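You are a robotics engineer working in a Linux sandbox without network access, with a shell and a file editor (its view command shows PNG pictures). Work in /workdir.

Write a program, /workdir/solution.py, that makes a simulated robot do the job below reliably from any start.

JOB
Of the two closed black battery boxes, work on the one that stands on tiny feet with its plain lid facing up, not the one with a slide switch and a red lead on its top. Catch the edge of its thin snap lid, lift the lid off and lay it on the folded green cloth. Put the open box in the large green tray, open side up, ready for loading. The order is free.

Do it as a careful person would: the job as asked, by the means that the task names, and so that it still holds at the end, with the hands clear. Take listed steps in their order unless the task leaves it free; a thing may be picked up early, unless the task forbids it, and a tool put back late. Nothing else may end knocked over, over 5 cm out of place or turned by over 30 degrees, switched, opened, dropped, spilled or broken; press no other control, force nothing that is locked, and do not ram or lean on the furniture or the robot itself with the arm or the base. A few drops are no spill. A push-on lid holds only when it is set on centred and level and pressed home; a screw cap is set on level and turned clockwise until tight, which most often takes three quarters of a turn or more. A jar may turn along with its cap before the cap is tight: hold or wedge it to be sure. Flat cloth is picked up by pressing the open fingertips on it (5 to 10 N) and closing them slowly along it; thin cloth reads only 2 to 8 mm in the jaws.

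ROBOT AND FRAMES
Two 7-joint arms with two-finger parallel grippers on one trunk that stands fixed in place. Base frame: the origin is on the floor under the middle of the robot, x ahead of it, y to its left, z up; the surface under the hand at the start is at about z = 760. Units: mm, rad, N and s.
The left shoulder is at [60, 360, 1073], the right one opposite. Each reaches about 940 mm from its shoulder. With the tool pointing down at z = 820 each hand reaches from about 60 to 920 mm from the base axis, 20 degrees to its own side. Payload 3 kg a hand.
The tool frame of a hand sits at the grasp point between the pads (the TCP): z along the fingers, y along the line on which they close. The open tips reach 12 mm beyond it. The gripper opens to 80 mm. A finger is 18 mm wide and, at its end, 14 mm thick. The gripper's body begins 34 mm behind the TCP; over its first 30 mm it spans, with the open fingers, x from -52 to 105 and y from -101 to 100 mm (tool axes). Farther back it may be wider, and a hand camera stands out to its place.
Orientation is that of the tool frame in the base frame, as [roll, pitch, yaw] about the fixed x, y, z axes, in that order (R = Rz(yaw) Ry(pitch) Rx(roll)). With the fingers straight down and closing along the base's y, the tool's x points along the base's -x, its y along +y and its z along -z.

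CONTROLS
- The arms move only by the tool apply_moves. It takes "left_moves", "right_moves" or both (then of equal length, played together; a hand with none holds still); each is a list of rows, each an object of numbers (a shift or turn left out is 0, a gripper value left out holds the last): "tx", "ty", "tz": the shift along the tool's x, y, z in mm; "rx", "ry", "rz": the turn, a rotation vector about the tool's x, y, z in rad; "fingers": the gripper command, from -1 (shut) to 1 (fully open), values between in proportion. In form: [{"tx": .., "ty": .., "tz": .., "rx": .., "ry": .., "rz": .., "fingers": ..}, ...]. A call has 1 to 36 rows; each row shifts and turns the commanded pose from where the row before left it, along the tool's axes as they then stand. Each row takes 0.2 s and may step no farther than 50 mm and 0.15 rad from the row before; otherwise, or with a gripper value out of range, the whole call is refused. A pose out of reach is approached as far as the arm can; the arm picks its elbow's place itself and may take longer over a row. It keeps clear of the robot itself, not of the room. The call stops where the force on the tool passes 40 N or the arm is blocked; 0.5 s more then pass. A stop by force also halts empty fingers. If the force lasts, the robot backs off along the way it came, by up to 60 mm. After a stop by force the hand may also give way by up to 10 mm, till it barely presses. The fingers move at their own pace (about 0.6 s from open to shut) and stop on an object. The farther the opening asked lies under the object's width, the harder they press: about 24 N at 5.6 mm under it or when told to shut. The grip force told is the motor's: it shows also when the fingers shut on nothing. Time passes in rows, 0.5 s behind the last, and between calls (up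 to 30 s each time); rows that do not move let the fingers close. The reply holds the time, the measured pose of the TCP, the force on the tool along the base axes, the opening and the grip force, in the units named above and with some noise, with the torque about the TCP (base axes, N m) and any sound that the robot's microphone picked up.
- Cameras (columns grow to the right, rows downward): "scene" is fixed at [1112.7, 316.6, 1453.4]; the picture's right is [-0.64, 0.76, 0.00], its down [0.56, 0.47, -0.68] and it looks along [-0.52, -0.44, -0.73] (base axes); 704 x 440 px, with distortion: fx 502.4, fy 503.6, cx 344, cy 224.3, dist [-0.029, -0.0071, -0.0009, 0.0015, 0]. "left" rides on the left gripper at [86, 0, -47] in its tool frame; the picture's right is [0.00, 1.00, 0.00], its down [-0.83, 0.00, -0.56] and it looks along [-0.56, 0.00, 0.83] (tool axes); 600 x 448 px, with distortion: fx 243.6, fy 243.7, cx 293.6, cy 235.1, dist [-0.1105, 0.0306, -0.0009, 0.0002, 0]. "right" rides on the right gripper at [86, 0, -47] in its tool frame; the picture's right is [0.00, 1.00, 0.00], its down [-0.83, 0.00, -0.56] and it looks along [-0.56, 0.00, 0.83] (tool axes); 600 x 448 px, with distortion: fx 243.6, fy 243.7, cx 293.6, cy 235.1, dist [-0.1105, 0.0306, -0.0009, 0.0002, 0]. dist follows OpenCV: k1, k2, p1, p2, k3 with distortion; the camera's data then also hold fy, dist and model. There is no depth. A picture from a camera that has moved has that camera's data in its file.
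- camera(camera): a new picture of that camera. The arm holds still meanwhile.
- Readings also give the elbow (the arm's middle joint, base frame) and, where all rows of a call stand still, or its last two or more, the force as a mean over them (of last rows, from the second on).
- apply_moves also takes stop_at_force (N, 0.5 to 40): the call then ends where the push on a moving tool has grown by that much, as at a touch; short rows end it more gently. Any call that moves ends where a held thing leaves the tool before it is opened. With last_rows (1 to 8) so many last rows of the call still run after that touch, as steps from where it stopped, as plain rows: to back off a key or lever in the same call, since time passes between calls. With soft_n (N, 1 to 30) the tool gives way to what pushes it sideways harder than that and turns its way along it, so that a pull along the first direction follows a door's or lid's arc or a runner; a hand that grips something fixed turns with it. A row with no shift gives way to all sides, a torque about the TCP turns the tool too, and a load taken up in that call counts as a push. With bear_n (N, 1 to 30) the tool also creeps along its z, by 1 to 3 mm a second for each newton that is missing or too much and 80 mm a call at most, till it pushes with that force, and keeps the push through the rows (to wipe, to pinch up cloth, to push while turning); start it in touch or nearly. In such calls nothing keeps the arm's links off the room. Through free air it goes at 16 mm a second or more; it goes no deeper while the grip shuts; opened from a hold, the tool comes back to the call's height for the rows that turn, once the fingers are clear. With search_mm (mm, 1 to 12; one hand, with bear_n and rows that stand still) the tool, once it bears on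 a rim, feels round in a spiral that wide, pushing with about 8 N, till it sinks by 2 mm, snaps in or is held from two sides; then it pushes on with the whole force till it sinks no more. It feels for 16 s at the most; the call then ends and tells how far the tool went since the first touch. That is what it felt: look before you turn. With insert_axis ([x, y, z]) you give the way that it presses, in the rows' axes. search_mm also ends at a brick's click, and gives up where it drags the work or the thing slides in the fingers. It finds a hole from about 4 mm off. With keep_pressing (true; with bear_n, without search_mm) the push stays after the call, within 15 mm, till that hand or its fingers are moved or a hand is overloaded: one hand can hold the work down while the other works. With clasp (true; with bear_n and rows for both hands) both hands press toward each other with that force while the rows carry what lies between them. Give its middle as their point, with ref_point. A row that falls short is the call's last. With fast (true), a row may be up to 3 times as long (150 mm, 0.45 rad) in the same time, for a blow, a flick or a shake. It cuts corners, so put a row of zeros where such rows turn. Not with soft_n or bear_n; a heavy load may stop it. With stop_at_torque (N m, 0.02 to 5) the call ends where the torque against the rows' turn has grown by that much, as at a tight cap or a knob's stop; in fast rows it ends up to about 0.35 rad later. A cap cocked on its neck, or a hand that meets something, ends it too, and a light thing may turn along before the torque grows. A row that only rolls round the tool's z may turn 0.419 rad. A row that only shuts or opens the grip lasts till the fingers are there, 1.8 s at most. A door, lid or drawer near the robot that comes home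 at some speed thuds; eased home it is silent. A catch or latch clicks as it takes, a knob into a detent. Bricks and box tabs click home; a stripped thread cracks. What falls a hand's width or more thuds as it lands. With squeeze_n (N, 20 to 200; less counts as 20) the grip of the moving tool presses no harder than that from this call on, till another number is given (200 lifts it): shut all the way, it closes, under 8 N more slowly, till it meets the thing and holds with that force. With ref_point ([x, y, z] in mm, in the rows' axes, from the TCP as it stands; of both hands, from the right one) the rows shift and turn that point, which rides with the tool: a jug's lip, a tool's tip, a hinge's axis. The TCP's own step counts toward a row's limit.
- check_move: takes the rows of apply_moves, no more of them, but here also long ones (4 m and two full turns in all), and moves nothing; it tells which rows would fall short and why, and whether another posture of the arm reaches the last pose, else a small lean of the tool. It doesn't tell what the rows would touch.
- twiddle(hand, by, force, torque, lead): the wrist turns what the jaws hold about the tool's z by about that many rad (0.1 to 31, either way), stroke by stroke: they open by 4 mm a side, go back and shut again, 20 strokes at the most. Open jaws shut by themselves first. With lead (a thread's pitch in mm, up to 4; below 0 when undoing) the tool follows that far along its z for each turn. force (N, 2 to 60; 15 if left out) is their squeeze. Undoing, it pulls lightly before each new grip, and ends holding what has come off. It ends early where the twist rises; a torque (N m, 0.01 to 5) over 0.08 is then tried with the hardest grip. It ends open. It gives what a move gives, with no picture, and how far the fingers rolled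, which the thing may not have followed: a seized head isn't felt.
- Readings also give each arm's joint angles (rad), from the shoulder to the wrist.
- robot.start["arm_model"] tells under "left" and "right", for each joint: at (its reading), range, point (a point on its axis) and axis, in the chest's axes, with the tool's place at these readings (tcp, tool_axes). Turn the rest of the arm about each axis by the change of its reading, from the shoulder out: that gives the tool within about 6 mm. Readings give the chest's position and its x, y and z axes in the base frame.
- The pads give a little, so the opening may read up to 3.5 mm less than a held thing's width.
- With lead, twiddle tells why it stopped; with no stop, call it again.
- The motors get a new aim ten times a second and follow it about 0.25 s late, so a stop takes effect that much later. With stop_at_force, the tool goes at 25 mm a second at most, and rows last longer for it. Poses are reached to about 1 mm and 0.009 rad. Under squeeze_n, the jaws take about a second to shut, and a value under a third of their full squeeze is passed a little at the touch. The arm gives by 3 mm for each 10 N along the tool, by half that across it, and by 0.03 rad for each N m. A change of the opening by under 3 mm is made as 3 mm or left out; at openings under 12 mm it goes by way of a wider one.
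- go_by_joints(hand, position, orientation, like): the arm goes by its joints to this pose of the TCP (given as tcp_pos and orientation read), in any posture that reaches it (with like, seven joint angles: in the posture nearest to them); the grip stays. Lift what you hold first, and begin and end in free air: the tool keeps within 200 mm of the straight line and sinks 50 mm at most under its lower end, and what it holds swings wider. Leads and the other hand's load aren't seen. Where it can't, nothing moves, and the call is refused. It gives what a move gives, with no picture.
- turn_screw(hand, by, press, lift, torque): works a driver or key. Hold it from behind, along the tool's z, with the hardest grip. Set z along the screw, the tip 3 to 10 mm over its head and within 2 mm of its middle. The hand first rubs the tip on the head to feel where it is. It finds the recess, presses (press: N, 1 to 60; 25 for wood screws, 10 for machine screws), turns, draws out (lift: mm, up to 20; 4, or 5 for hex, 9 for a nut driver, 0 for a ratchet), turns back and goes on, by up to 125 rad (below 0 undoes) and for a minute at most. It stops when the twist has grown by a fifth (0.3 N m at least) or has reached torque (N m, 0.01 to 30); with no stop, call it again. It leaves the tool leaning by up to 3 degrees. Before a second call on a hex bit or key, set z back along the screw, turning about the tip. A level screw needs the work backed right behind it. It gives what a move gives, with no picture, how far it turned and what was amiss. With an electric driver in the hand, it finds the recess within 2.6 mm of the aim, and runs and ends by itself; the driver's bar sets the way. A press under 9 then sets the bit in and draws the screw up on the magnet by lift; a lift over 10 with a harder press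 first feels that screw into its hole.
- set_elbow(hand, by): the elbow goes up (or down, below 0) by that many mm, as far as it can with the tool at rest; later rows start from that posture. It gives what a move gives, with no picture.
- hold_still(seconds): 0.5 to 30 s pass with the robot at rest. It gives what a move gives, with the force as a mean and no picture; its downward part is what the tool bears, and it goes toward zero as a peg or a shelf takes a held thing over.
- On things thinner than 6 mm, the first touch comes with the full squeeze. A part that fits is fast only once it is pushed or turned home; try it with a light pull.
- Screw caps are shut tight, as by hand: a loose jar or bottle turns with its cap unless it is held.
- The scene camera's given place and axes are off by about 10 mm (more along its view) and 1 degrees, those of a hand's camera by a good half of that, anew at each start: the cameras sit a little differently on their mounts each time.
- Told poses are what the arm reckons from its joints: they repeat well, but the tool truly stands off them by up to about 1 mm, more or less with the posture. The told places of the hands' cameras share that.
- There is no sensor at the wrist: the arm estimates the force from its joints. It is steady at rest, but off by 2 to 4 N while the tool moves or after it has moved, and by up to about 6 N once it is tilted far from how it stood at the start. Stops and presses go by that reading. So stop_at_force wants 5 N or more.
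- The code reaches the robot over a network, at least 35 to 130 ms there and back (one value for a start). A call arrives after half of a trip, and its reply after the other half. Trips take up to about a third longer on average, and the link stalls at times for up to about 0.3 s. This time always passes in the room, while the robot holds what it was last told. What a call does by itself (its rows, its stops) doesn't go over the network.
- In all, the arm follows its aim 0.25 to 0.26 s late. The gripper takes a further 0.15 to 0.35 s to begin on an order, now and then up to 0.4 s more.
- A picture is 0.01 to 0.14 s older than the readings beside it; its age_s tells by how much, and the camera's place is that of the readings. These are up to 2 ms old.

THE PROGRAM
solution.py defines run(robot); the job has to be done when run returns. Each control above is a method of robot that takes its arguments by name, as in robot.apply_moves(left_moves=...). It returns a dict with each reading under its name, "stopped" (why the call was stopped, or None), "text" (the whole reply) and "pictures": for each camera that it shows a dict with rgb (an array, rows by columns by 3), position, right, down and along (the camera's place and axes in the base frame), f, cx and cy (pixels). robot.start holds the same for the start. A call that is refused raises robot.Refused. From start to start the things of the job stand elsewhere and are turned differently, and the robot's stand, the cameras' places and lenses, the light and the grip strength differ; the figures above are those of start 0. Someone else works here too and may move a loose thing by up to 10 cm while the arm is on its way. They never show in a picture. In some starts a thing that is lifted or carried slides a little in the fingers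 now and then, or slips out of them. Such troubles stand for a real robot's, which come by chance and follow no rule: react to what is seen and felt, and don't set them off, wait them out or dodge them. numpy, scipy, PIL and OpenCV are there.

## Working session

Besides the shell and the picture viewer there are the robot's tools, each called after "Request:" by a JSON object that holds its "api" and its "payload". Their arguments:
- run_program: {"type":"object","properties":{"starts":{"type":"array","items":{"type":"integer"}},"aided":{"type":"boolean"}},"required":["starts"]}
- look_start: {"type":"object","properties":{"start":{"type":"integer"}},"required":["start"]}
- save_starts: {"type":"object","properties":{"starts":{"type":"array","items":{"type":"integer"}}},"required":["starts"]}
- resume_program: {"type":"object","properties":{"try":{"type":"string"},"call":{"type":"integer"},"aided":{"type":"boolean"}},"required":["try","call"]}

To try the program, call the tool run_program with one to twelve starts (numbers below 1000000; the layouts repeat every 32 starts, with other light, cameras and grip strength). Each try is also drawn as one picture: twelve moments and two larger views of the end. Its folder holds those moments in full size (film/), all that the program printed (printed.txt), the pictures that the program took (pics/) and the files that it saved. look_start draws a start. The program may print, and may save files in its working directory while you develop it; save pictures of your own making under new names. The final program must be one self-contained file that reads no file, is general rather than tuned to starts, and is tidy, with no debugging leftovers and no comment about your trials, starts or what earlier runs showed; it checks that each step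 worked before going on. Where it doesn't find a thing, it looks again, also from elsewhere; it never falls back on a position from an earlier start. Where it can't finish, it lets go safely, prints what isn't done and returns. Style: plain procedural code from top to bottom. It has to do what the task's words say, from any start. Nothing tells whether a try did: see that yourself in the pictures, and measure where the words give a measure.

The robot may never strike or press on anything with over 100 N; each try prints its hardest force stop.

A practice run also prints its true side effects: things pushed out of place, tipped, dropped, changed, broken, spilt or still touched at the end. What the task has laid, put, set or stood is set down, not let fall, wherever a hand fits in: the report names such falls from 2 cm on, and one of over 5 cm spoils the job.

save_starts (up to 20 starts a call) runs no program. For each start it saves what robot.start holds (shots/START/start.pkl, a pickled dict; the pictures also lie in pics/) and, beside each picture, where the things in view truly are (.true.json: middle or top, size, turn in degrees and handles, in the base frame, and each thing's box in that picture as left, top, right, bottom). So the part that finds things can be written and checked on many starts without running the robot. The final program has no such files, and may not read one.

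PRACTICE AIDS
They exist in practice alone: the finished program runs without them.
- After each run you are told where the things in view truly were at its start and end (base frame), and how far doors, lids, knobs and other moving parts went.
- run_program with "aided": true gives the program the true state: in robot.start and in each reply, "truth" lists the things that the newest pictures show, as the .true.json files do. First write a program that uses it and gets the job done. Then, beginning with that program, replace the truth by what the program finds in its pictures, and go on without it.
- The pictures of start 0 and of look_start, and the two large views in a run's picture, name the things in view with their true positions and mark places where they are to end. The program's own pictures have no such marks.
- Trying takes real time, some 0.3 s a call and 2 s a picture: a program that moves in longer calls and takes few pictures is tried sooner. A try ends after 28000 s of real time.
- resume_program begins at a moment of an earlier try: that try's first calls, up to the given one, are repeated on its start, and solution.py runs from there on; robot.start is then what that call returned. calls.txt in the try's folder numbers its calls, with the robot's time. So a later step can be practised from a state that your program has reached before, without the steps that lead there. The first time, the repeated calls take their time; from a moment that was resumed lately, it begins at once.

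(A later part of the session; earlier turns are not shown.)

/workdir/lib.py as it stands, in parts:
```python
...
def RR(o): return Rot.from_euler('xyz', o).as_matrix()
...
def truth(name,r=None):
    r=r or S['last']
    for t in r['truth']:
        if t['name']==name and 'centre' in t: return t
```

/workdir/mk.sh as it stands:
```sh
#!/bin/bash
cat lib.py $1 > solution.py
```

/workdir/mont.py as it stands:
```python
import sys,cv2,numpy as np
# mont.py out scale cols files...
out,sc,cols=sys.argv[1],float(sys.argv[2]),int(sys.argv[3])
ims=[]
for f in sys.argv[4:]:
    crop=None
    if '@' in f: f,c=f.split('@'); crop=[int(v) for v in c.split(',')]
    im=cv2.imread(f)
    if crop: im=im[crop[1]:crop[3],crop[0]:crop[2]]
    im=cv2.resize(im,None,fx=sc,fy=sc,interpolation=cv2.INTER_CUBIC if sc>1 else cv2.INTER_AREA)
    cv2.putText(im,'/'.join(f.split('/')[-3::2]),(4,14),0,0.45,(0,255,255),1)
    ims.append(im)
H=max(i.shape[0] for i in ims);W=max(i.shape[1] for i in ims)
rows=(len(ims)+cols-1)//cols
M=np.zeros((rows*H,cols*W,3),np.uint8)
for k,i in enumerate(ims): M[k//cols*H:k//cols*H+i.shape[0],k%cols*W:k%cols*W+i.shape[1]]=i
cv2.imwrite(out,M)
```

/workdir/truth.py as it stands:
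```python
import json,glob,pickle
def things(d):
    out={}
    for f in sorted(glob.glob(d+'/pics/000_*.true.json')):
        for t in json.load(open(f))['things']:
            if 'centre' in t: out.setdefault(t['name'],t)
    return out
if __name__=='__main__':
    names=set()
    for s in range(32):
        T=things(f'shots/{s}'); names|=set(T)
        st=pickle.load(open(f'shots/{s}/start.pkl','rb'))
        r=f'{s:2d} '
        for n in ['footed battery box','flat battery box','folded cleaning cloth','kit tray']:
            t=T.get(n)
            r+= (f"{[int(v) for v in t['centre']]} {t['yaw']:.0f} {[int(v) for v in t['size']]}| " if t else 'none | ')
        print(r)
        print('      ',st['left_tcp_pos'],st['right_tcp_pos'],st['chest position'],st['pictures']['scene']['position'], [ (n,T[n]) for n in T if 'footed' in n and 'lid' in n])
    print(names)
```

Request:
{"api": "run_program", "payload": {"starts": [4], "aided": true}}

```text
start 4: the program ran to its end; ended at 44 s after 41 calls; force stops 0; side effects: box a/cap is still touched; picture: runs/004_start4/film.png
truly, at the start (base frame, mm): footed battery box middle [764.0, 123.0, 770.0], turned -94.0 degrees; folded cleaning cloth middle [551.0, -387.0, 770.0], turned -177.0 degrees; kit tray top [551.0, -156.0, 762.0], turned 173.0 degrees; kit tray middle [551.0, -156.0, 774.0], turned 173.0 degrees; purple nine volt battery middle [647.0, 216.0, 769.0], turned -89.0 degrees; red battery lead middle [665.0, 152.0, 771.0]; black battery lead middle [667.0, 154.0, 770.0]; alkaline battery middle [648.0, 239.0, 768.0], turned 3.0 degrees; alkaline battery middle [648.0, 253.0, 768.0], turned 3.0 degrees; flat battery box middle [689.0, 178.0, 771.0], turned 86.0 degrees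; barrel plug middle [650.0, 103.0, 766.0], turned 123.0 degrees; flat battery box lid middle [689.0, 178.0, 762.0], turned 86.0 degrees; nine volt holder middle [684.0, 125.0, 771.0], turned -99.0 degrees; red jumper pin middle [602.0, 277.0, 763.0], turned 162.0 degrees; gas sensor middle [720.0, 203.0, 769.0], turned -92.0 degrees; flat box plug middle [679.0, 94.0, 763.0], turned -121.0 degrees
truly, at the end (base frame, mm): footed battery box middle [764.0, 123.0, 770.0], turned -94.0 degrees; folded cleaning cloth middle [551.0, -387.0, 770.0], turned -177.0 degrees; kit tray top [551.0, -156.0, 762.0], turned 173.0 degrees; footed battery box lid middle [764.0, 124.0, 815.0], turned -94.0 degrees; red battery lead middle [792.0, 118.0, 765.0]; yellow button cap middle [781.0, 165.0, 773.0], slid to -0.0 (shut 0.0, open 0.0); black battery lead middle [796.0, 117.0, 765.0]; push button middle [781.0, 165.0, 764.0], turned -5.0 degrees; yellow button cap middle [781.0, 178.0, 773.0], slid to -0.0 (shut 0.0, open 0.0); push button middle [781.0, 178.0, 764.0], turned -4.0 degrees; flat battery box switch middle [718.0, 181.0, 777.0], slid to -0.0 (shut -3.0, open 0.0); nine volt holder middle [684.0, 125.0, 771.0], turned -99.0 degrees; red holder lead middle [695.0, 95.0, 764.0]; flat battery box middle [690.0, 178.0, 771.0], turned 86.0 degrees; black holder lead middle [694.0, 94.0, 764.0]; table mat middle [750.0, 200.0, 761.0], turned -90.0 degrees
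truly, parts that move: yellow button cap slides from 0 (shut) to 0 (open) mm: -0 at the start, -0 to -0 on the way, -0 at the end; flat battery box switch slides from -3 (shut) to 0 (open) mm: -0 at the start, -0 to -0 on the way, -0 at the end
8, 0.129, 0.094, 2.15, -0.016, 0.862, 0.283]
right_elbow: [179.0, -330.9, 1376.0]
left joints allow a turn about the tool's z of: [4.189, -2.094]
chest position: [-0.1, 0.0, 1072.9]
chest axes: [[1.0, 0.0, 0.0001], [0.0, 1.0, 0.0], [-0.0001, 0.0, 1.0]]
zero left t 24.1 p [764.8, 123.0, 792.3] o [3.138, 0.0, 3.067] F [0.1, 0.4, 5.3] gap 20.5 gf 0.0 stop None []
-0.5 left t 25.3 p [765.0, 123.0, 792.4] o [3.138, -0.002, 3.067] F [-0.1, 1.2, 4.5] gap 20.5 gf 0.1 stop None []
-0.5 left t 26.5 p [765.1, 122.9, 792.4] o [3.138, -0.002, 3.067] F [0.3, 1.2, 4.3] gap 20.5 gf 0.1 stop None []
-0.5 left t 27.7 p [764.0, 123.2, 792.5] o [3.138, -0.002, 3.067] F [0.7, 0.8, 3.1] gap 20.5 gf 0.3 stop None []
-0.5 left t 28.9 p [764.0, 123.2, 792.5] o [3.138, -0.002, 3.067] F [0.9, 0.7, 2.9] gap 20.5 gf 0.6 stop None []
-0.5 left t 30.1 p [764.0, 123.2, 792.6] o [3.138, -0.004, 3.067] F [0.9, 0.7, 0.9] gap 20.5 gf 0.1 stop None []
-0.5 left t 31.2 p [764.0, 123.2, 792.6] o [3.138, -0.004, 3.067] F [0.7, 0.7, 0.7] gap 20.5 gf 0.1 stop None []
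-0.5 left t 32.4 p [764.2, 122.9, 793.5] o [3.138, -0.004, 3.067] F [0.8, 1.1, 0.2] gap 20.5 gf 0.0 stop None []
-0.5 left t 33.7 p [764.2, 123.0, 793.5] o [3.138, -0.004, 3.067] F [0.8, 0.9, 0.1] gap 20.5 gf 0.2 stop None []
grip left t 34.9 p [764.2, 122.9, 793.5] o [3.138, -0.004, 3.067] F [0.9, 0.9, 0.2] gap 50.5 gf 0.0 stop None []
 left t 35.7 p [764.2, 123.1, 790.3] o [3.14, 0.005, 3.074] F [0.4, 0.0, 0.5] gap 50.5 gf 0.1 stop None []
zero left t 36.9 p [764.1, 122.9, 790.5] o [3.14, 0.005, 3.074] F [0.4, 0.1, 0.7] gap 50.5 gf 0.0 stop None []
grip left t 38.6 p [764.1, 122.9, 790.6] o [3.14, 0.005, 3.072] F [0.2, 0.1, 0.8] gap 31.7 gf 40.4 stop None ['heard: pop']
    footed battery box [764.0, 123.0, 770.0] -94.0 0
    footed battery box lid [764.0, 123.0, 780.0] -94.0 0
up left t 39.9 p [764.3, 122.9, 792.5] o [3.14, 0.005, 3.072] F [0.3, -0.1, 0.2] gap 31.7 gf 41.2 stop None []
up left t 41.1 p [764.1, 122.9, 794.6] o [3.14, 0.005, 3.072] F [0.6, -0.8, -0.8] gap 31.7 gf 40.7 stop None []
up left t 42.3 p [764.1, 123.2, 796.6] o [3.14, 0.005, 3.074] F [0.4, -0.3, -1.6] gap 31.7 gf 41.1 stop None []
    footed battery box [764.0, 123.0, 770.0] -94.0 0
    footed battery box lid [764.0, 123.0, 785.0] -94.0 0
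up left t 44.2 p [763.7, 123.2, 826.7] o [3.14, 0.005, 3.074] F [0.7, -0.6, -1.5] gap 31.7 gf 40.9 stop None []
    footed battery box [764.0, 123.0, 770.0] -94.0 0
    footed battery box lid [764.0, 124.0, 816.0] -94.0 0
```

```bash
cd /workdir; d=$(ls -d runs/* | tail -1); echo $d; grep -v -E '^(right_|chest|left_elbow|left_joint|left_tcp|left_ori|left_fin|left_grip|left joints)' $d/printed.txt | cut -c1-220
```

```text
runs/004_start4
 left t 1.9 p [763.6, 122.5, 830.2] o [-3.138, -0.002, 3.075] F [0.0, 0.7, 0.6] gap 20.5 gf 0.1 stop None []
zero left t 2.7 p [763.7, 122.8, 830.5] o [-3.138, 0.0, 3.075] F [0.2, 0.4, 0.8] gap 20.5 gf 0.1 stop None []
zero left t 3.5 p [763.7, 122.8, 830.5] o [-3.138, 0.0, 3.075] F [0.1, 0.5, 0.6] gap 20.5 gf 0.1 stop None []
zero left t 4.3 p [763.7, 122.8, 830.5] o [-3.138, 0.0, 3.075] F [0.0, 0.4, 0.6] gap 20.5 gf 0.0 stop None []
0.5 left t 5.1 p [764.4, 123.3, 829.2] o [-3.138, 0.0, 3.075] F [-0.1, 0.2, 0.3] gap 20.5 gf 0.0 stop None []
0.5 left t 5.8 p [764.3, 123.2, 829.8] o [-3.138, 0.0, 3.075] F [-0.1, 0.4, 0.4] gap 20.5 gf 0.0 stop None []
0.5 left t 6.7 p [764.2, 123.1, 828.5] o [-3.138, 0.0, 3.075] F [0.4, 0.2, 0.9] gap 20.5 gf 0.0 stop None []
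0.5 left t 7.5 p [764.3, 123.1, 828.7] o [-3.138, 0.0, 3.075] F [0.3, 0.0, 1.0] gap 20.5 gf 0.1 stop None []
-0.5 left t 8.2 p [764.3, 123.1, 828.7] o [-3.138, 0.0, 3.075] F [0.6, 0.1, 1.0] gap 20.5 gf 0.0 stop None []
-0.5 left t 9.0 p [764.3, 123.1, 828.7] o [-3.138, 0.0, 3.075] F [0.4, 0.2, 0.9] gap 20.5 gf 0.0 stop None []
-0.5 left t 9.8 p [764.1, 123.0, 829.8] o [-3.138, 0.0, 3.075] F [-0.1, 0.2, 0.6] gap 20.5 gf 0.1 stop None []
-0.5 left t 10.6 p [764.1, 123.0, 829.6] o [-3.138, 0.0, 3.075] F [-0.2, 0.2, 0.6] gap 20.5 gf 0.1 stop None []
5 left t 11.4 p [764.4, 122.9, 825.8] o [-3.138, 0.0, 3.075] F [-0.1, -0.7, 0.9] gap 20.5 gf 0.0 stop None []
5 left t 12.2 p [764.3, 122.8, 820.5] o [-3.138, 0.0, 3.075] F [0.9, -0.7, 0.7] gap 20.5 gf 0.1 stop None []
-5 left t 12.9 p [764.1, 123.3, 825.5] o [-3.138, 0.0, 3.075] F [0.5, -0.8, -0.9] gap 20.5 gf 0.0 stop None []
-5 left t 13.7 p [764.0, 123.0, 830.9] o [-3.138, 0.0, 3.075] F [-0.1, -1.8, -2.0] gap 20.5 gf 0.2 stop None []
 left t 14.7 p [764.3, 123.1, 798.9] o [3.138, -0.003, 3.067] F [0.7, -0.6, 1.1] gap 20.5 gf 0.0 stop None []
touch left t 19.6 p [764.3, 122.9, 792.5] o [3.138, -0.003, 3.067] F [0.5, 1.2, 1.2] gap 20.5 gf 0.0 stop stopped in row 21 (left hand): the force on the tool changed by as much as was asked; the commanded pose now lies 
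clock: 19.6
left_force: [0.5, 1.2, 1.2]
left_torque: [-0.15, -0.06, 0.08]
stopped in row 21 (left hand): the force on the tool changed by as much as was asked; the commanded pose now lies on the row's line, as far along as the tool got
zero left t 20.7 p [764.3, 122.9, 792.5] o [3.138, -0.003, 3.067] F [0.6, 0.9, 0.9] gap 20.5 gf 0.0 stop None []
bear left t 22.9 p [764.7, 122.9, 792.3] o [3.14, 0.0, 3.067] F [-0.1, 0.1, 5.5] gap 20.5 gf 0.0 stop None []
clock: 22.9
left_force: [-0.1, 0.1, 5.5]
left_mean force: [-0.24, 0.71, 4.53]
left_torque: [-0.13, -0.04, 0.09]
zero left t 24.1 p [764.8, 123.0, 792.3] o [3.138, 0.0, 3.067] F [0.1, 0.4, 5.3] gap 20.5 gf 0.0 stop None []
-0.5 left t 25.3 p [765.0, 123.0, 792.4] o [3.138, -0.002, 3.067] F [-0.1, 1.2, 4.5] gap 20.5 gf 0.1 stop None []
-0.5 left t 26.5 p [765.1, 122.9, 792.4] o [3.138, -0.002, 3.067] F [0.3, 1.2, 4.3] gap 20.5 gf 0.1 stop None []
-0.5 left t 27.7 p [764.0, 123.2, 792.5] o [3.138, -0.002, 3.067] F [0.7, 0.8, 3.1] gap 20.5 gf 0.3 stop None []
-0.5 left t 28.9 p [764.0, 123.2, 792.5] o [3.138, -0.002, 3.067] F [0.9, 0.7, 2.9] gap 20.5 gf 0.6 stop None []
-0.5 left t 30.1 p [764.0, 123.2, 792.6] o [3.138, -0.004, 3.067] F [0.9, 0.7, 0.9] gap 20.5 gf 0.1 stop None []
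-0.5 left t 31.2 p [764.0, 123.2, 792.6] o [3.138, -0.004, 3.067] F [0.7, 0.7, 0.7] gap 20.5 gf 0.1 stop None []
-0.5 left t 32.4 p [764.2, 122.9, 793.5] o [3.138, -0.004, 3.067] F [0.8, 1.1, 0.2] gap 20.5 gf 0.0 stop None []
-0.5 left t 33.7 p [764.2, 123.0, 793.5] o [3.138, -0.004, 3.067] F [0.8, 0.9, 0.1] gap 20.5 gf 0.2 stop None []
grip left t 34.9 p [764.2, 122.9, 793.5] o [3.138, -0.004, 3.067] F [0.9, 0.9, 0.2] gap 50.5 gf 0.0 stop None []
 left t 35.7 p [764.2, 123.1, 790.3] o [3.14, 0.005, 3.074] F [0.4, 0.0, 0.5] gap 50.5 gf 0.1 stop None []
zero left t 36.9 p [764.1, 122.9, 790.5] o [3.14, 0.005, 3.074] F [0.4, 0.1, 0.7] gap 50.5 gf 0.0 stop None []
grip left t 38.6 p [764.1, 122.9, 790.6] o [3.14, 0.005, 3.072] F [0.2, 0.1, 0.8] gap 31.7 gf 40.4 stop None ['heard: pop']
    footed battery box [764.0, 123.0, 770.0] -94.0 0
    footed battery box lid [764.0, 123.0, 780.0] -94.0 0
up left t 39.9 p [764.3, 122.9, 792.5] o [3.14, 0.005, 3.072] F [0.3, -0.1, 0.2] gap 31.7 gf 41.2 stop None []
up left t 41.1 p [764.1, 122.9, 794.6] o [3.14, 0.005, 3.072] F [0.6, -0.8, -0.8] gap 31.7 gf 40.7 stop None []
up left t 42.3 p [764.1, 123.2, 796.6] o [3.14, 0.005, 3.074] F [0.4, -0.3, -1.6] gap 31.7 gf 41.1 stop None []
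    footed battery box [764.0, 123.0, 770.0] -94.0 0
    footed battery box lid [764.0, 123.0, 785.0] -94.0 0
up left t 44.2 p [763.7, 123.2, 826.7] o [3.14, 0.005, 3.074] F [0.7, -0.6, -1.5] gap 31.7 gf 40.9 stop None []
    footed battery box [764.0, 123.0, 770.0] -94.0 0
    footed battery box lid [764.0, 124.0, 816.0] -94.0 0
```

```bash
cd /workdir; d=runs/004_start4; ls $d/pics | grep png; python3 - <<'E'
import cv2,numpy as np,glob
fs=sorted(glob.glob('runs/004_start4/pics/0[1-9]*_left.png'))
o=[]
for f in fs:
    im=cv2.imread(f)[160:448,130:470]
    im=(255*(np.clip(im/200.,0,1))**0.7).astype(np.uint8)
    o.append(cv2.resize(im,None,fx=2,fy=2,interpolation=cv2.INTER_CUBIC))
cv2.imwrite('pics/a.png',np.hstack(o))
E
```

```text
000_left.png
000_right.png
000_scene.png
040_left.png
045_left.png
047_left.png
048_scene.png
```

View /workdir/pics/a.png

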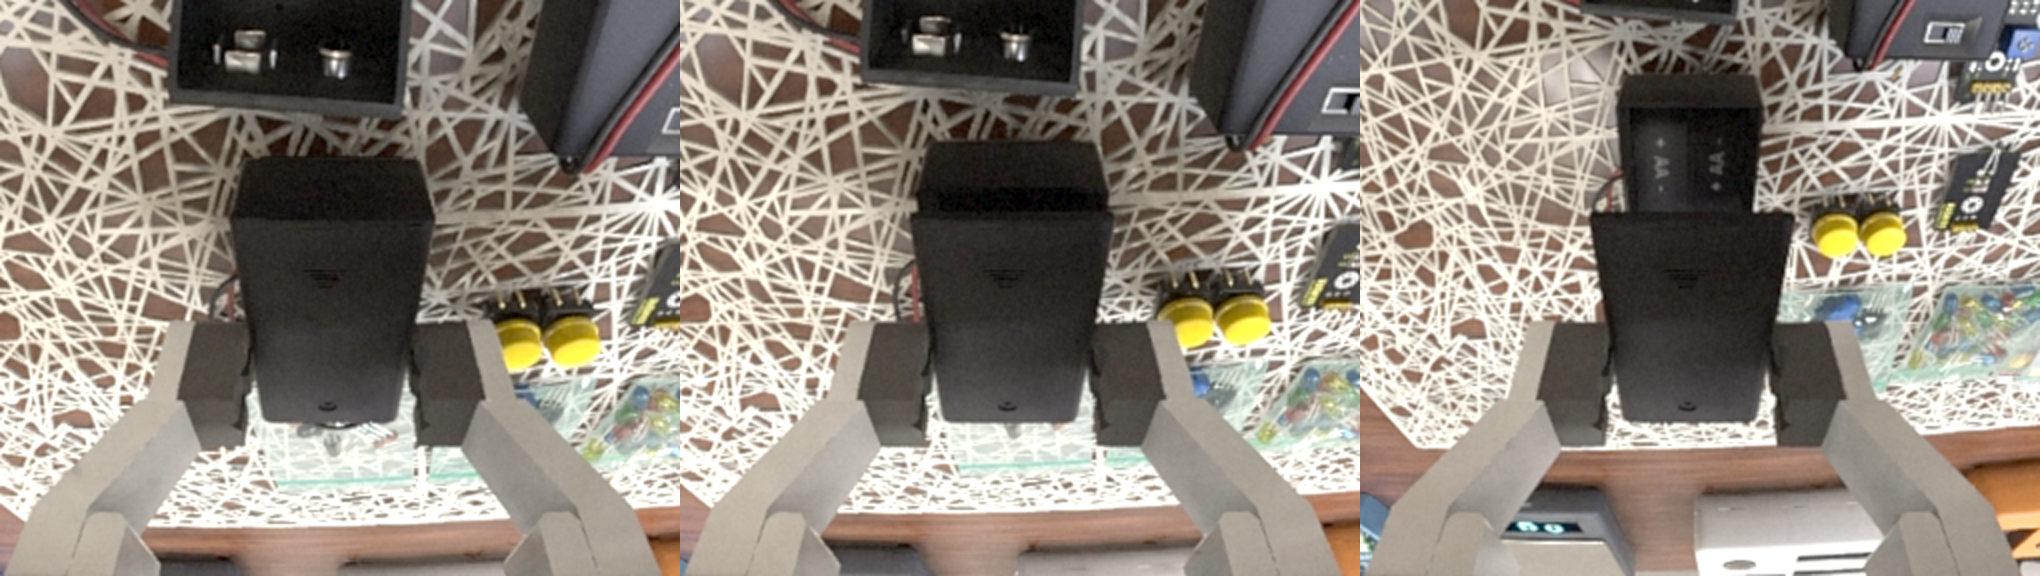

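```bash
cd /workdir
python3 mont.py pics/a.png 0.42 6 shots/{2,6,7,8,9,10,12,13,14,16,17,19,21,22,25,27,29,30}/pics/000_scene.png; python3 - <<'E'
import pickle,numpy as np
from lib import RR
for s in range(0,32,2):
    st=pickle.load(open(f'shots/{s}/start.pkl','rb'))
    o=''
    for h in ['left','right']:
        p=st['pictures'][h];R=RR(st[h+'_orientation'])
        o+=f"{np.round(R.T@(p['position']-st[h+'_tcp_pos']))} {np.round(R.T@p['along'],2)} {p['f']} {p['rgb'].shape[:2]} {p['dist'][:2]} {p['model']}| "
    print(s,o)
E
```

```text
0 [ 87.  -1. -47.] [-0.56 -0.    0.83] 243.6 (448, 600) [-0.1105  0.0306] radial| [ 86.  -1. -47.] [-0.56 -0.    0.83] 243.6 (448, 600) [-0.1105  0.0306] radial| 
2 [ 86.   1. -47.] [-0.56 -0.    0.83] 243.6 (448, 600) [-0.1105  0.0306] radial| [ 86.   1. -47.] [-0.56 -0.    0.83] 243.6 (448, 600) [-0.1105  0.0306] radial| 
4 [ 85.  -0. -47.] [-0.56 -0.    0.83] 243.6 (448, 600) [-0.1105  0.0306] radial| [ 85.   0. -47.] [-0.56 -0.    0.83] 243.6 (448, 600) [-0.1105  0.0306] radial| 
6 [ 81.   0. -43.] [-0.56 -0.    0.83] 243.6 (448, 600) [-0.1105  0.0306] radial| [ 86.   0. -47.] [-0.56 -0.    0.83] 243.6 (448, 600) [-0.1105  0.0306] radial| 
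8 [ 86.   1. -47.] [-0.56 -0.    0.83] 243.6 (448, 600) [-0.1105  0.0306] radial| [ 86.   0. -47.] [-0.56 -0.    0.83] 243.6 (448, 600) [-0.1105  0.0306] radial| 
10 [ 85.  -1. -47.] [-0.56  0.    0.83] 243.6 (448, 600) [-0.1105  0.0306] radial| [ 85.  -0. -47.] [-0.56 -0.    0.83] 243.6 (448, 600) [-0.1105  0.0306] radial| 
12 [ 87.   1. -47.] [-0.56  0.    0.83] 243.6 (448, 600) [-0.1105  0.0306] radial| [ 87.   0. -47.] [-0.56  0.    0.83] 243.6 (448, 600) [-0.1105  0.0306] radial| 
14 [ 87.  -0. -48.] [-0.56 -0.    0.83] 243.6 (448, 600) [-0.1105  0.0306] radial| [ 86.  -0. -47.] [-0.56  0.    0.83] 243.6 (448, 600) [-0.1105  0.0306] radial| 
16 [ 86.  -1. -46.] [-0.56 -0.    0.83] 243.6 (448, 600) [-0.1105  0.0306] radial| [ 86.  -0. -47.] [-0.56  0.    0.83] 243.6 (448, 600) [-0.1105  0.0306] radial| 
18 [ 87.  -0. -47.] [-0.56  0.    0.83] 243.6 (448, 600) [-0.1105  0.0306] radial| [ 86.  -1. -47.] [-0.56 -0.    0.83] 243.6 (448, 600) [-0.1105  0.0306] radial| 
20 [ 86.   1. -47.] [-0.56 -0.    0.83] 243.6 (448, 600) [-0.1105  0.0306] radial| [ 87.   0. -46.] [-0.56 -0.    0.83] 243.6 (448, 600) [-0.1105  0.0306] radial| 
22 [ 87.  -1. -47.] [-0.56  0.    0.83] 243.6 (448, 600) [-0.1105  0.0306] radial| [ 86.  -1. -47.] [-0.56 -0.    0.83] 243.6 (448, 600) [-0.1105  0.0306] radial| 
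24 [ 85.   1. -47.] [-0.56  0.    0.83] 243.6 (448, 600) [-0.1105  0.0306] radial| [ 86.   1. -47.] [-0.56 -0.    0.83] 243.6 (448, 600) [-0.1105  0.0306] radial| 
26 [ 85.  -1. -48.] [-0.56  0.    0.83] 243.6 (448, 600) [-0.1105  0.0306] radial| [ 85.   0. -47.] [-0.56  0.    0.83] 243.6 (448, 600) [-0.1105  0.0306] radial| 
28 [ 86.   1. -47.] [-0.56 -0.    0.83] 243.6 (448, 600) [-0.1105  0.0306] radial| [ 86.   0. -47.] [-0.56 -0.    0.83] 243.6 (448, 600) [-0.1105  0.0306] radial| 
30 [ 85.  -1. -47.] [-0.56  0.    0.83] 243.6 (448, 600) [-0.1105  0.0306] radial| [ 85.   0. -47.] [-0.56  0.    0.83] 243.6 (448, 600) [-0.1105  0.0306] radial| 
```

View /workdir/pics/a.png

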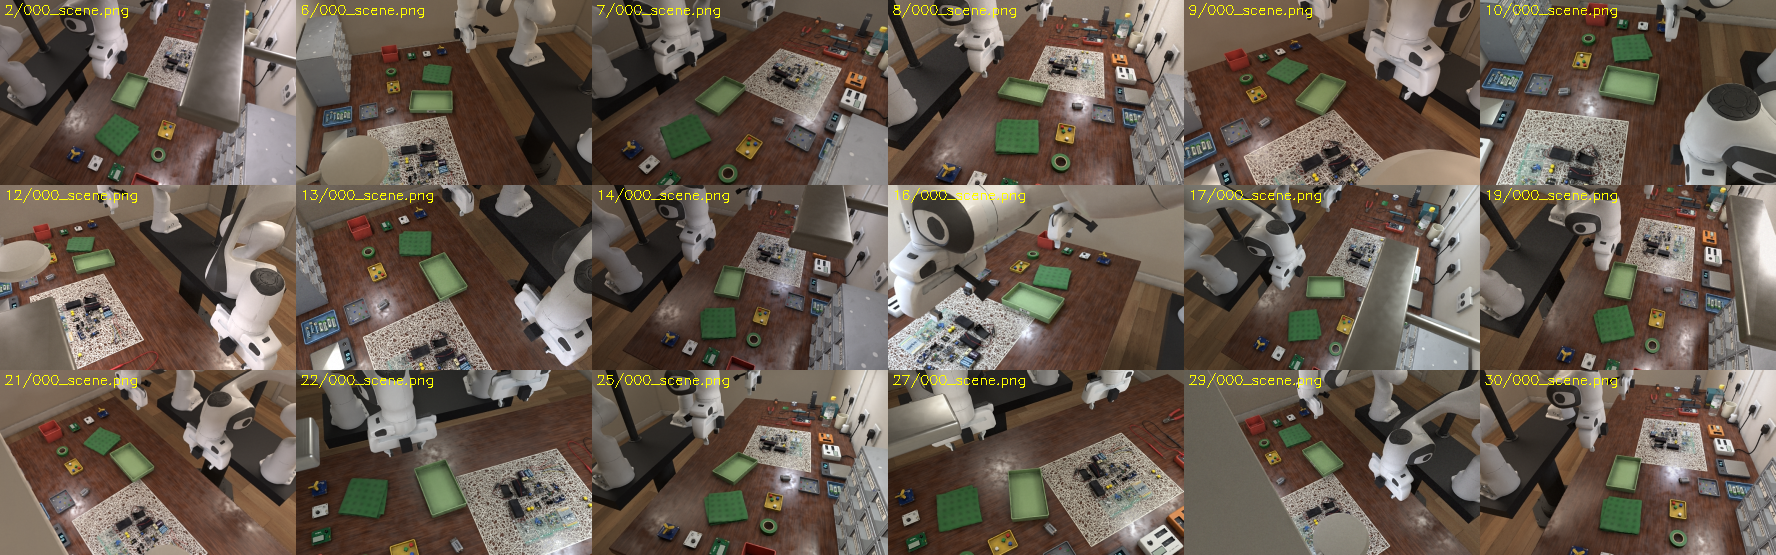

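```bash
cd /workdir; python3 - <<'E'
import pickle,numpy as np
from lib import RR
for s in range(1,32,2):
    st=pickle.load(open(f'shots/{s}/start.pkl','rb'))
    o=''
    for h in ['left','right']:
        p=st['pictures'][h];R=RR(st[h+'_orientation'])
        o+=f"{np.round(R.T@(p['position']-st[h+'_tcp_pos']))} {np.round(R.T@p['along'],2)} {p['f']} {p['cy']} | "
    print(s,o)
for s in (6,12):
    st=pickle.load(open(f'shots/{s}/start.pkl','rb'));print(st['left_tcp_pos'],st['left_orientation'],st['left_joint angles'])
E
python3 mont.py pics/a.png 0.55 6 shots/{1,3,5,7,9,11,13,15,17,19,21,23}/pics/000_left.png@0,250,600,448 shots/{6,12}/pics/000_left.png
```

```text
1 [ 87.  -1. -48.] [-0.56  0.    0.83] 243.6 235.1 | [ 86.  -1. -47.] [-0.56  0.    0.83] 243.6 235.1 | 
3 [ 87.   1. -48.] [-0.56 -0.    0.83] 243.6 235.1 | [ 87.  -0. -47.] [-0.56 -0.    0.83] 243.6 235.1 | 
5 [ 86.  -1. -47.] [-0.56  0.    0.83] 243.6 235.1 | [ 85.  -0. -47.] [-0.56  0.    0.83] 243.6 235.1 | 
7 [ 86.  -1. -48.] [-0.56 -0.    0.83] 243.6 235.1 | [ 86.  -1. -47.] [-0.56  0.    0.83] 243.6 235.1 | 
9 [ 85.   1. -47.] [-0.56 -0.    0.83] 243.6 235.1 | [ 86.   1. -47.] [-0.56 -0.    0.83] 243.6 235.1 | 
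11 [ 84.   0. -48.] [-0.56 -0.    0.83] 243.6 235.1 | [ 85.   0. -47.] [-0.56 -0.    0.83] 243.6 235.1 | 
13 [ 87.   1. -47.] [-0.56  0.    0.83] 243.6 235.1 | [ 87.  -0. -47.] [-0.56 -0.    0.83] 243.6 235.1 | 
15 [ 86.  -1. -47.] [-0.56  0.    0.83] 243.6 235.1 | [ 86.  -1. -47.] [-0.56 -0.    0.83] 243.6 235.1 | 
17 [ 86.  -1. -48.] [-0.56  0.    0.83] 243.6 235.1 | [ 85.  -0. -47.] [-0.56 -0.    0.83] 243.6 235.1 | 
19 [ 85.   1. -47.] [-0.56 -0.    0.83] 243.6 235.1 | [ 86.   0. -47.] [-0.56 -0.    0.83] 243.6 235.1 | 
21 [ 85.   1. -47.] [-0.56  0.    0.83] 243.6 235.1 | [ 86.   1. -47.] [-0.56  0.    0.83] 243.6 235.1 | 
23 [ 86.  -1. -47.] [-0.56 -0.    0.83] 243.6 235.1 | [ 86.  -0. -47.] [-0.56 -0.    0.83] 243.6 235.1 | 
25 [ 86.  -1. -47.] [-0.56  0.    0.83] 243.6 235.1 | [ 86.  -0. -47.] [-0.56  0.    0.83] 243.6 235.1 | 
27 [ 87.  -1. -47.] [-0.56  0.    0.83] 243.6 235.1 | [ 86.  -1. -47.] [-0.56  0.    0.83] 243.6 235.1 | 
29 [ 84.   0. -47.] [-0.56 -0.    0.83] 243.6 235.1 | [ 85.   1. -47.] [-0.56 -0.    0.83] 243.6 235.1 | 
31 [ 85.  -0. -47.] [-0.56 -0.    0.83] 243.6 235.1 | [ 85.   1. -47.] [-0.56 -0.    0.83] 243.6 235.1 | 
[351.2, 662.5, 1029.1] [3.141, 0.0, -3.142] [-0.812, -0.335, 0.007, 2.543, 0.002, 0.934, -0.806]
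[464.2, 720.2, 966.7] [3.141, 0.0, 3.141] [-0.677, 0.113, -0.052, 2.215, 0.009, 0.812, -0.733]
```

View /workdir/pics/a.png

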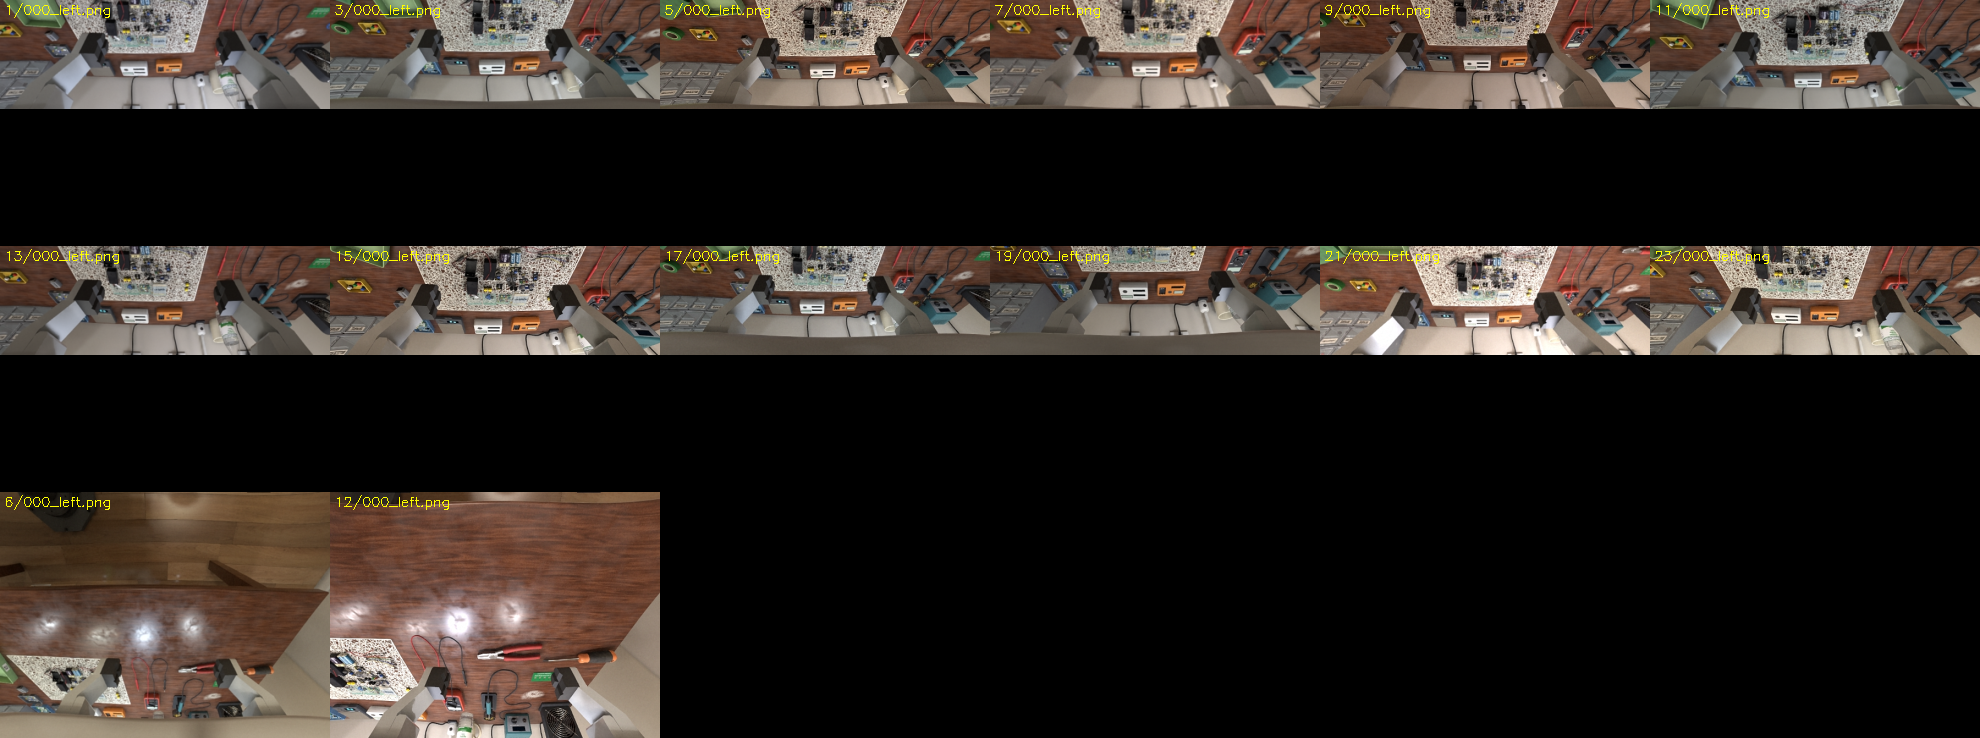

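```bash
cd /workdir; cat > lib.py <<'E'
import numpy as np, cv2
from scipy.spatial.transform import Rotation as Rot
LOG=[]
def log(*a):
    open('log.txt','a').write(' '.join(str(x) for x in a)+'\n')
def RR(o): return Rot.from_euler('xyz', o).as_matrix()
def down(yaw_deg=0.0, pitch_deg=0.0, roll_deg=0.0):
    """tool down, turned by yaw about the vertical; pitch>0: fingers lean outward (toward the heading)"""
    R0=np.diag([-1.,1.,-1.])
    return Rot.from_euler('z',yaw_deg,degrees=True).as_matrix()@R0@Rot.from_euler('y',-pitch_deg,degrees=True).as_matrix()@Rot.from_euler('x',roll_deg,degrees=True).as_matrix()
S={}
def init(robot):
    S['r']=robot; S['last']=robot.start
    for h in ('left','right'): S[h]=pose(h)
def pose(h):
    r=S['last']; return np.array(r[h+'_tcp_pos'],float), RR(r[h+'_orientation'])
def rows_to(p0,R0,p1,R1,step=45.,ang=0.14,n=None):
    rv=Rot.from_matrix(R0.T@R1).as_rotvec()
    if n is None: n=max(1,int(np.ceil(np.linalg.norm(p1-p0)/step)),int(np.ceil(np.linalg.norm(rv)/ang)))
    rows=[];R=R0
    for i in range(n):
        t=R.T@(p1-p0)/n; w=rv/n
        rows.append(dict(tx=t[0],ty=t[1],tz=t[2],rx=w[0],ry=w[1],rz=w[2]))
        R=R@Rot.from_rotvec(w).as_matrix()
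    return [{k:float(v) for k,v in r.items()} for r in rows]
def show(h,tag=''):
    r=S['last']
    log(tag,h[0],r['clock'],r[h+'_tcp_pos'],r[h+'_orientation'],'F',r[h+'_force'],'gap',r[h+'_finger_gap'],r[h+'_gripper_force'],(r['stopped'] or '')[:150], *[l for l in r['text'].split('\n') if 'heard' in l.lower()])
def go(h,p,R=None,gap=None,step=45.,tag='',**kw):
    p0,R0=S[h]
    if R is None: R=R0
    p=np.array(p,float)
    rows=rows_to(p0,R0,p,R,step)
    if gap is not None: rows[0]['fingers']=gap/40-1
    S[h]=(p,R)
    while rows:
        S['last']=S['r'].apply_moves(**{h+'_moves':rows[:36]},**kw); rows=rows[36:]
        if S['last']['stopped']: S[h]=(pose(h)[0],R); break
    if tag is not None: show(h,tag)
    return S['last']
def settle(h,p,R,tol=0.2,n=12,tag='settle'):
    p=np.array(p,float)
    go(h,p,R,tag=None)
    for i in range(n):
        q,Q=pose(h)
        e=p-q
        if abs(e[2])<=tol and np.abs(e[:2]).max()<1.0: break
        go(h,S[h][0]+0.7*e,tag=None)
    show(h,f'{tag}{i}')
def rel(h,rows,tag='',**kw):
    S['last']=S['r'].apply_moves(**{h+'_moves':rows},**kw); show(h,tag); return S['last']
def grip(h,gap,tag='grip',**kw):
    S['last']=S['r'].apply_moves(**{h+'_moves':[{'fingers':gap/40-1}]},**kw); show(h,tag); return S['last']
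def pic(c):
    r=S['r'].camera(camera=c); S['last']=r; return r['pictures'][c]
def truth(name,r=None):
    r=r or S['last']
    for t in r['truth']:
        if t['name']==name and 'centre' in t: return t
def tr(c):
    pic(c)
    log('     ',*[(t['name'][7:],t['centre'],t['yaw'],t['tilt']) for t in S['last']['truth'] if 'footed' in t['name'] and 'yaw' in t])
E
cat > e3.py <<'E'

def run(robot):
    init(robot)
    b=np.array(truth('footed battery box')['centre'])
    t=truth('kit tray'); tc=np.array(t['centre'])
    go('right',[520,-450,1000],down(0))
    h='left'
    R=down(-4,25)
    go(h,b+[-40,0,90],R,gap=52)
    tr(h)
    go(h,b+[-3,0,40],R)
    go(h,b+[-3,0,9],R,step=8,stop_at_force=8)
    grip(h,0,squeeze_n=20)
    tr(h)
    for z in (30,60,90,120):
        go(h,b+[-3-z*0.3,0,9+z],R,step=10); tr(h); pic('scene')
    R=down(-35,25)
    go(h,[tc[0]-40,tc[1]+20,b[2]+129],R,step=20); tr(h); pic('scene'); pic('right')
    go(h,[tc[0],tc[1],b[2]+40],R,step=20); tr(h); pic('scene'); pic('right')
    go(h,[tc[0],tc[1],b[2]+5],R,step=2,stop_at_force=5); tr(h)
    grip(h,52); tr(h)
    go(h,[tc[0]-30,tc[1]+20,b[2]+80],R,step=20); tr(h)
    go(h,[550,250,950],down(0))
    b=np.array(truth('footed battery box')['centre']); yaw=truth('footed battery box')['yaw']+90
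    h='right'
    R=down(yaw)
    go(h,[b[0],b[1],860],R,gap=20); tr(h)
    go(h,[b[0],b[1],805],R); tr(h)
E
./mk.sh e3.py; cat > last.sh <<'E'
#!/bin/bash
d=$(ls -d runs/* | tail -1); echo $d; cat $d/log.txt
E
chmod +x last.sh
```

```text
(no output)
```

Request:
{"api": "run_program", "payload": {"starts": [20], "aided": true}}

```text
start 20: the program ran to its end; ended at 36 s after 38 calls; force stops 0; side effects: button tipped; button was pushed out of place; picture: runs/005_start20/film.png
truly, at the start (base frame, mm): footed battery box middle [864.0, 73.0, 770.0], turned -94.0 degrees; folded cleaning cloth middle [638.0, -422.0, 770.0], turned -83.0 degrees; kit tray top [699.0, -209.0, 762.0], turned -171.0 degrees; red jumper pin middle [702.0, 227.0, 763.0], turned 162.0 degrees; purple nine volt battery middle [747.0, 166.0, 769.0], turned -89.0 degrees; alkaline battery middle [748.0, 189.0, 768.0], turned 3.0 degrees; alkaline battery middle [748.0, 203.0, 768.0], turned 3.0 degrees; red battery lead middle [765.0, 102.0, 771.0]; red jumper wire middle [715.0, 262.0, 762.0]; kit tray middle [699.0, -209.0, 774.0], turned -171.0 degrees; black battery lead middle [767.0, 104.0, 770.0]; red jumper wire middle [729.0, 264.0, 762.0]; barrel plug middle [750.0, 53.0, 766.0], turned 123.0 degrees; flat battery box lid middle [789.0, 127.0, 762.0], turned 86.0 degrees; flat battery box middle [789.0, 127.0, 771.0], turned 86.0 degrees; black jumper wire middle [720.0, 303.0, 762.0]
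truly, at the end (base frame, mm): footed battery box middle [833.0, 75.0, 781.0], turned -94.0 degrees; folded cleaning cloth middle [638.0, -422.0, 770.0], turned -83.0 degrees; kit tray top [699.0, -209.0, 762.0], turned -171.0 degrees; flat box plug middle [779.0, 44.0, 763.0], turned -121.0 degrees; black holder lead middle [794.0, 44.0, 764.0]; red holder lead middle [795.0, 45.0, 764.0]; barrel plug middle [750.0, 53.0, 766.0], turned 124.0 degrees; nine volt holder middle [783.0, 75.0, 771.0], turned -99.0 degrees; footed battery box lid middle [836.0, 75.0, 790.0], turned -94.0 degrees; red battery lead middle [765.0, 102.0, 771.0]; black battery lead middle [767.0, 104.0, 770.0]; red battery lead middle [867.0, 71.0, 764.0]; black battery lead middle [871.0, 69.0, 763.0]; footed box plug middle [889.0, 59.0, 763.0], turned -66.0 degrees; flat battery box middle [789.0, 127.0, 771.0], turned 86.0 degrees; flat battery box lid middle [789.0, 127.0, 762.0], turned 86.0 degrees
truly, parts that move: propeller turns from 0 (shut) to 360 (open) degrees: 0 at the start, 0 to 0 on the way, 0 at the end; yellow button cap slides from 0 (shut) to 0 (open) mm: -0 at the start, -0 to 0.5 on the way, -0 at the end; flat battery box switch slides from -3 (shut) to 0 (open) mm: -0 at the start, -0 to -0 on the way, -0 at the end; red button cap slides from 0 (shut) to 0 (open) mm: -0 at the start, -0 to -0 on the way, -0 at the end; green button cap slides from 0 (shut) to 0 (open) mm: -0 at the start, -0 to -0 on the way, -0 at the end; blue button cap slides from 0 (shut) to 0 (open) mm: -0 at the start, -0 to -0 on the way, -0 at the end; white button cap slides from 0 (shut) to 0 (open) mm: -0 at the start, -0 to -0 on the way, -0 at the end
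```

```bash
cd /workdir; ./last.sh; ls $(ls -d runs/* | tail -1)/pics | grep png | tr '\n' ' '
```

```text
runs/005_start20
 r 1.6 [519.4, -450.7, 1000.0] [3.14, -0.002, -3.14] F [0.1, -0.3, -0.4] gap 80.0 0.1 
 l 4.1 [823.5, 72.6, 860.5] [3.14, 0.436, 3.073] F [0.4, 0.0, -0.5] gap 52.0 0.0 
      ('battery box', [864.0, 73.0, 770.0], -94.0, 0) ('battery box lid', [864.0, 73.0, 779.0], -94.0, 0)
 l 5.4 [861.4, 73.5, 810.5] [3.14, 0.436, 3.073] F [-0.5, -3.0, 0.1] gap 52.0 0.2 
 l 7.2 [861.4, 73.2, 782.3] [3.136, 0.44, 3.074] F [-0.8, -2.0, 4.2] gap 52.0 0.1  heard: click
grip l 9.7 [861.4, 73.0, 779.3] [-3.141, 0.442, 3.075] F [1.0, -1.0, 1.7] gap 32.8 17.5 
      ('battery box', [865.0, 73.0, 770.0], -94.0, 0) ('battery box lid', [864.0, 73.0, 780.0], -94.0, 0)
 l 11.1 [852.3, 73.0, 808.8] [3.14, 0.44, 3.075] F [-0.1, -1.5, -0.7] gap 32.8 17.3 
      ('battery box', [855.0, 73.0, 800.0], -94.0, 0) ('battery box lid', [855.0, 73.0, 809.0], -94.0, 0)
 l 12.9 [843.4, 72.5, 839.9] [3.14, 0.441, 3.075] F [0.2, -0.6, 0.2] gap 26.5 0.0 stopped in row 4 (left hand): the held thing left the tool; the commanded pose is now the measured one
      ('battery box', [833.0, 75.0, 781.0], -94.0, 20) ('battery box lid', [836.0, 75.0, 790.0], -94.0, 20)
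 l 14.3 [833.4, 73.1, 868.9] [-3.142, 0.443, 3.075] F [1.1, -2.9, -1.3] gap 0.0 0.2 
      ('battery box', [833.0, 75.0, 781.0], -94.0, 20) ('battery box lid', [836.0, 75.0, 790.0], -94.0, 20) ('box plug', [889.0, 59.0, 763.0], -66.0, 89)
 l 15.9 [824.3, 73.2, 899.2] [-3.142, 0.443, 3.075] F [-0.7, -1.4, 0.7] gap 0.0 0.0 
      ('battery box', [833.0, 75.0, 781.0], -94.0, 20) ('battery box lid', [836.0, 75.0, 790.0], -94.0, 20)
 l 19.7 [659.6, -189.3, 898.0] [3.135, 0.44, 2.529] F [-0.4, -1.1, 0.4] gap 0.0 0.0 
      ('battery box', [833.0, 75.0, 781.0], -94.0, 20)
 l 21.4 [699.6, -209.0, 809.5] [3.136, 0.44, 2.531] F [-0.3, -0.3, -1.8] gap 0.0 0.1 
      ('battery box', [833.0, 75.0, 781.0], -94.0, 20)
 l 25.3 [699.4, -209.7, 783.8] [3.137, 0.435, 2.529] F [-1.4, 0.8, 1.5] gap 0.0 0.2 stopped in row 16 (left hand): the force on the tool changed by as much as was asked; the commanded pose now lies on the row's line, as far along as t
      ('battery box', [833.0, 75.0, 781.0], -94.0, 20)
grip l 26.7 [699.8, -209.6, 783.8] [3.14, 0.435, 2.533] F [0.1, -0.9, 1.1] gap 52.0 0.0 
      ('battery box', [833.0, 75.0, 781.0], -94.0, 20)
 l 28.3 [669.4, -188.8, 850.0] [3.14, 0.442, 2.532] F [-0.5, 0.5, -0.2] gap 52.0 0.0 
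      ('battery box', [833.0, 75.0, 781.0], -94.0, 20)
 l 31.1 [548.5, 249.5, 948.8] [-3.135, 0.009, -3.14] F [-0.1, -1.1, 0.3] gap 52.0 0.1 
 r 34.5 [784.4, -4.8, 879.6] [-3.141, -0.002, 3.082] F [-0.5, 0.3, -0.7] gap 20.2 0.0 
      ('battery box', [833.0, 75.0, 781.0], -94.0, 20) ('battery box lid', [836.0, 75.0, 790.0], -94.0, 20) ('box plug', [889.0, 59.0, 763.0], -66.0, 89)
 r 35.6 [783.2, -5.5, 825.7] [-3.141, -0.002, 3.082] F [0.2, -0.7, -0.9] gap 20.2 0.1 
      ('battery box', [833.0, 75.0, 781.0], -94.0, 20) ('battery box lid', [836.0, 75.0, 790.0], -94.0, 20) ('box plug', [889.0, 59.0, 763.0], -66.0, 89)
000_left.png 000_right.png 000_scene.png 003_left.png 008_left.png 011_left.png 012_scene.png 014_left.png 015_scene.png 017_left.png 018_scene.png 020_left.png 021_scene.png 023_left.png 024_scene.png 025_right.png 027_left.png 028_scene.png 029_right.png 031_left.png 034_left.png 036_left.png 040_right.png 042_right.png 
```

```bash
cd /workdir; python3 mont.py pics/a.png 1.5 3 runs/005_start20/pics/{003,008,011,014,017}_left.png@100,130,500,448 runs/005_start20/pics/042_right.png@200,100,600,418
```

```text
(no output)
```

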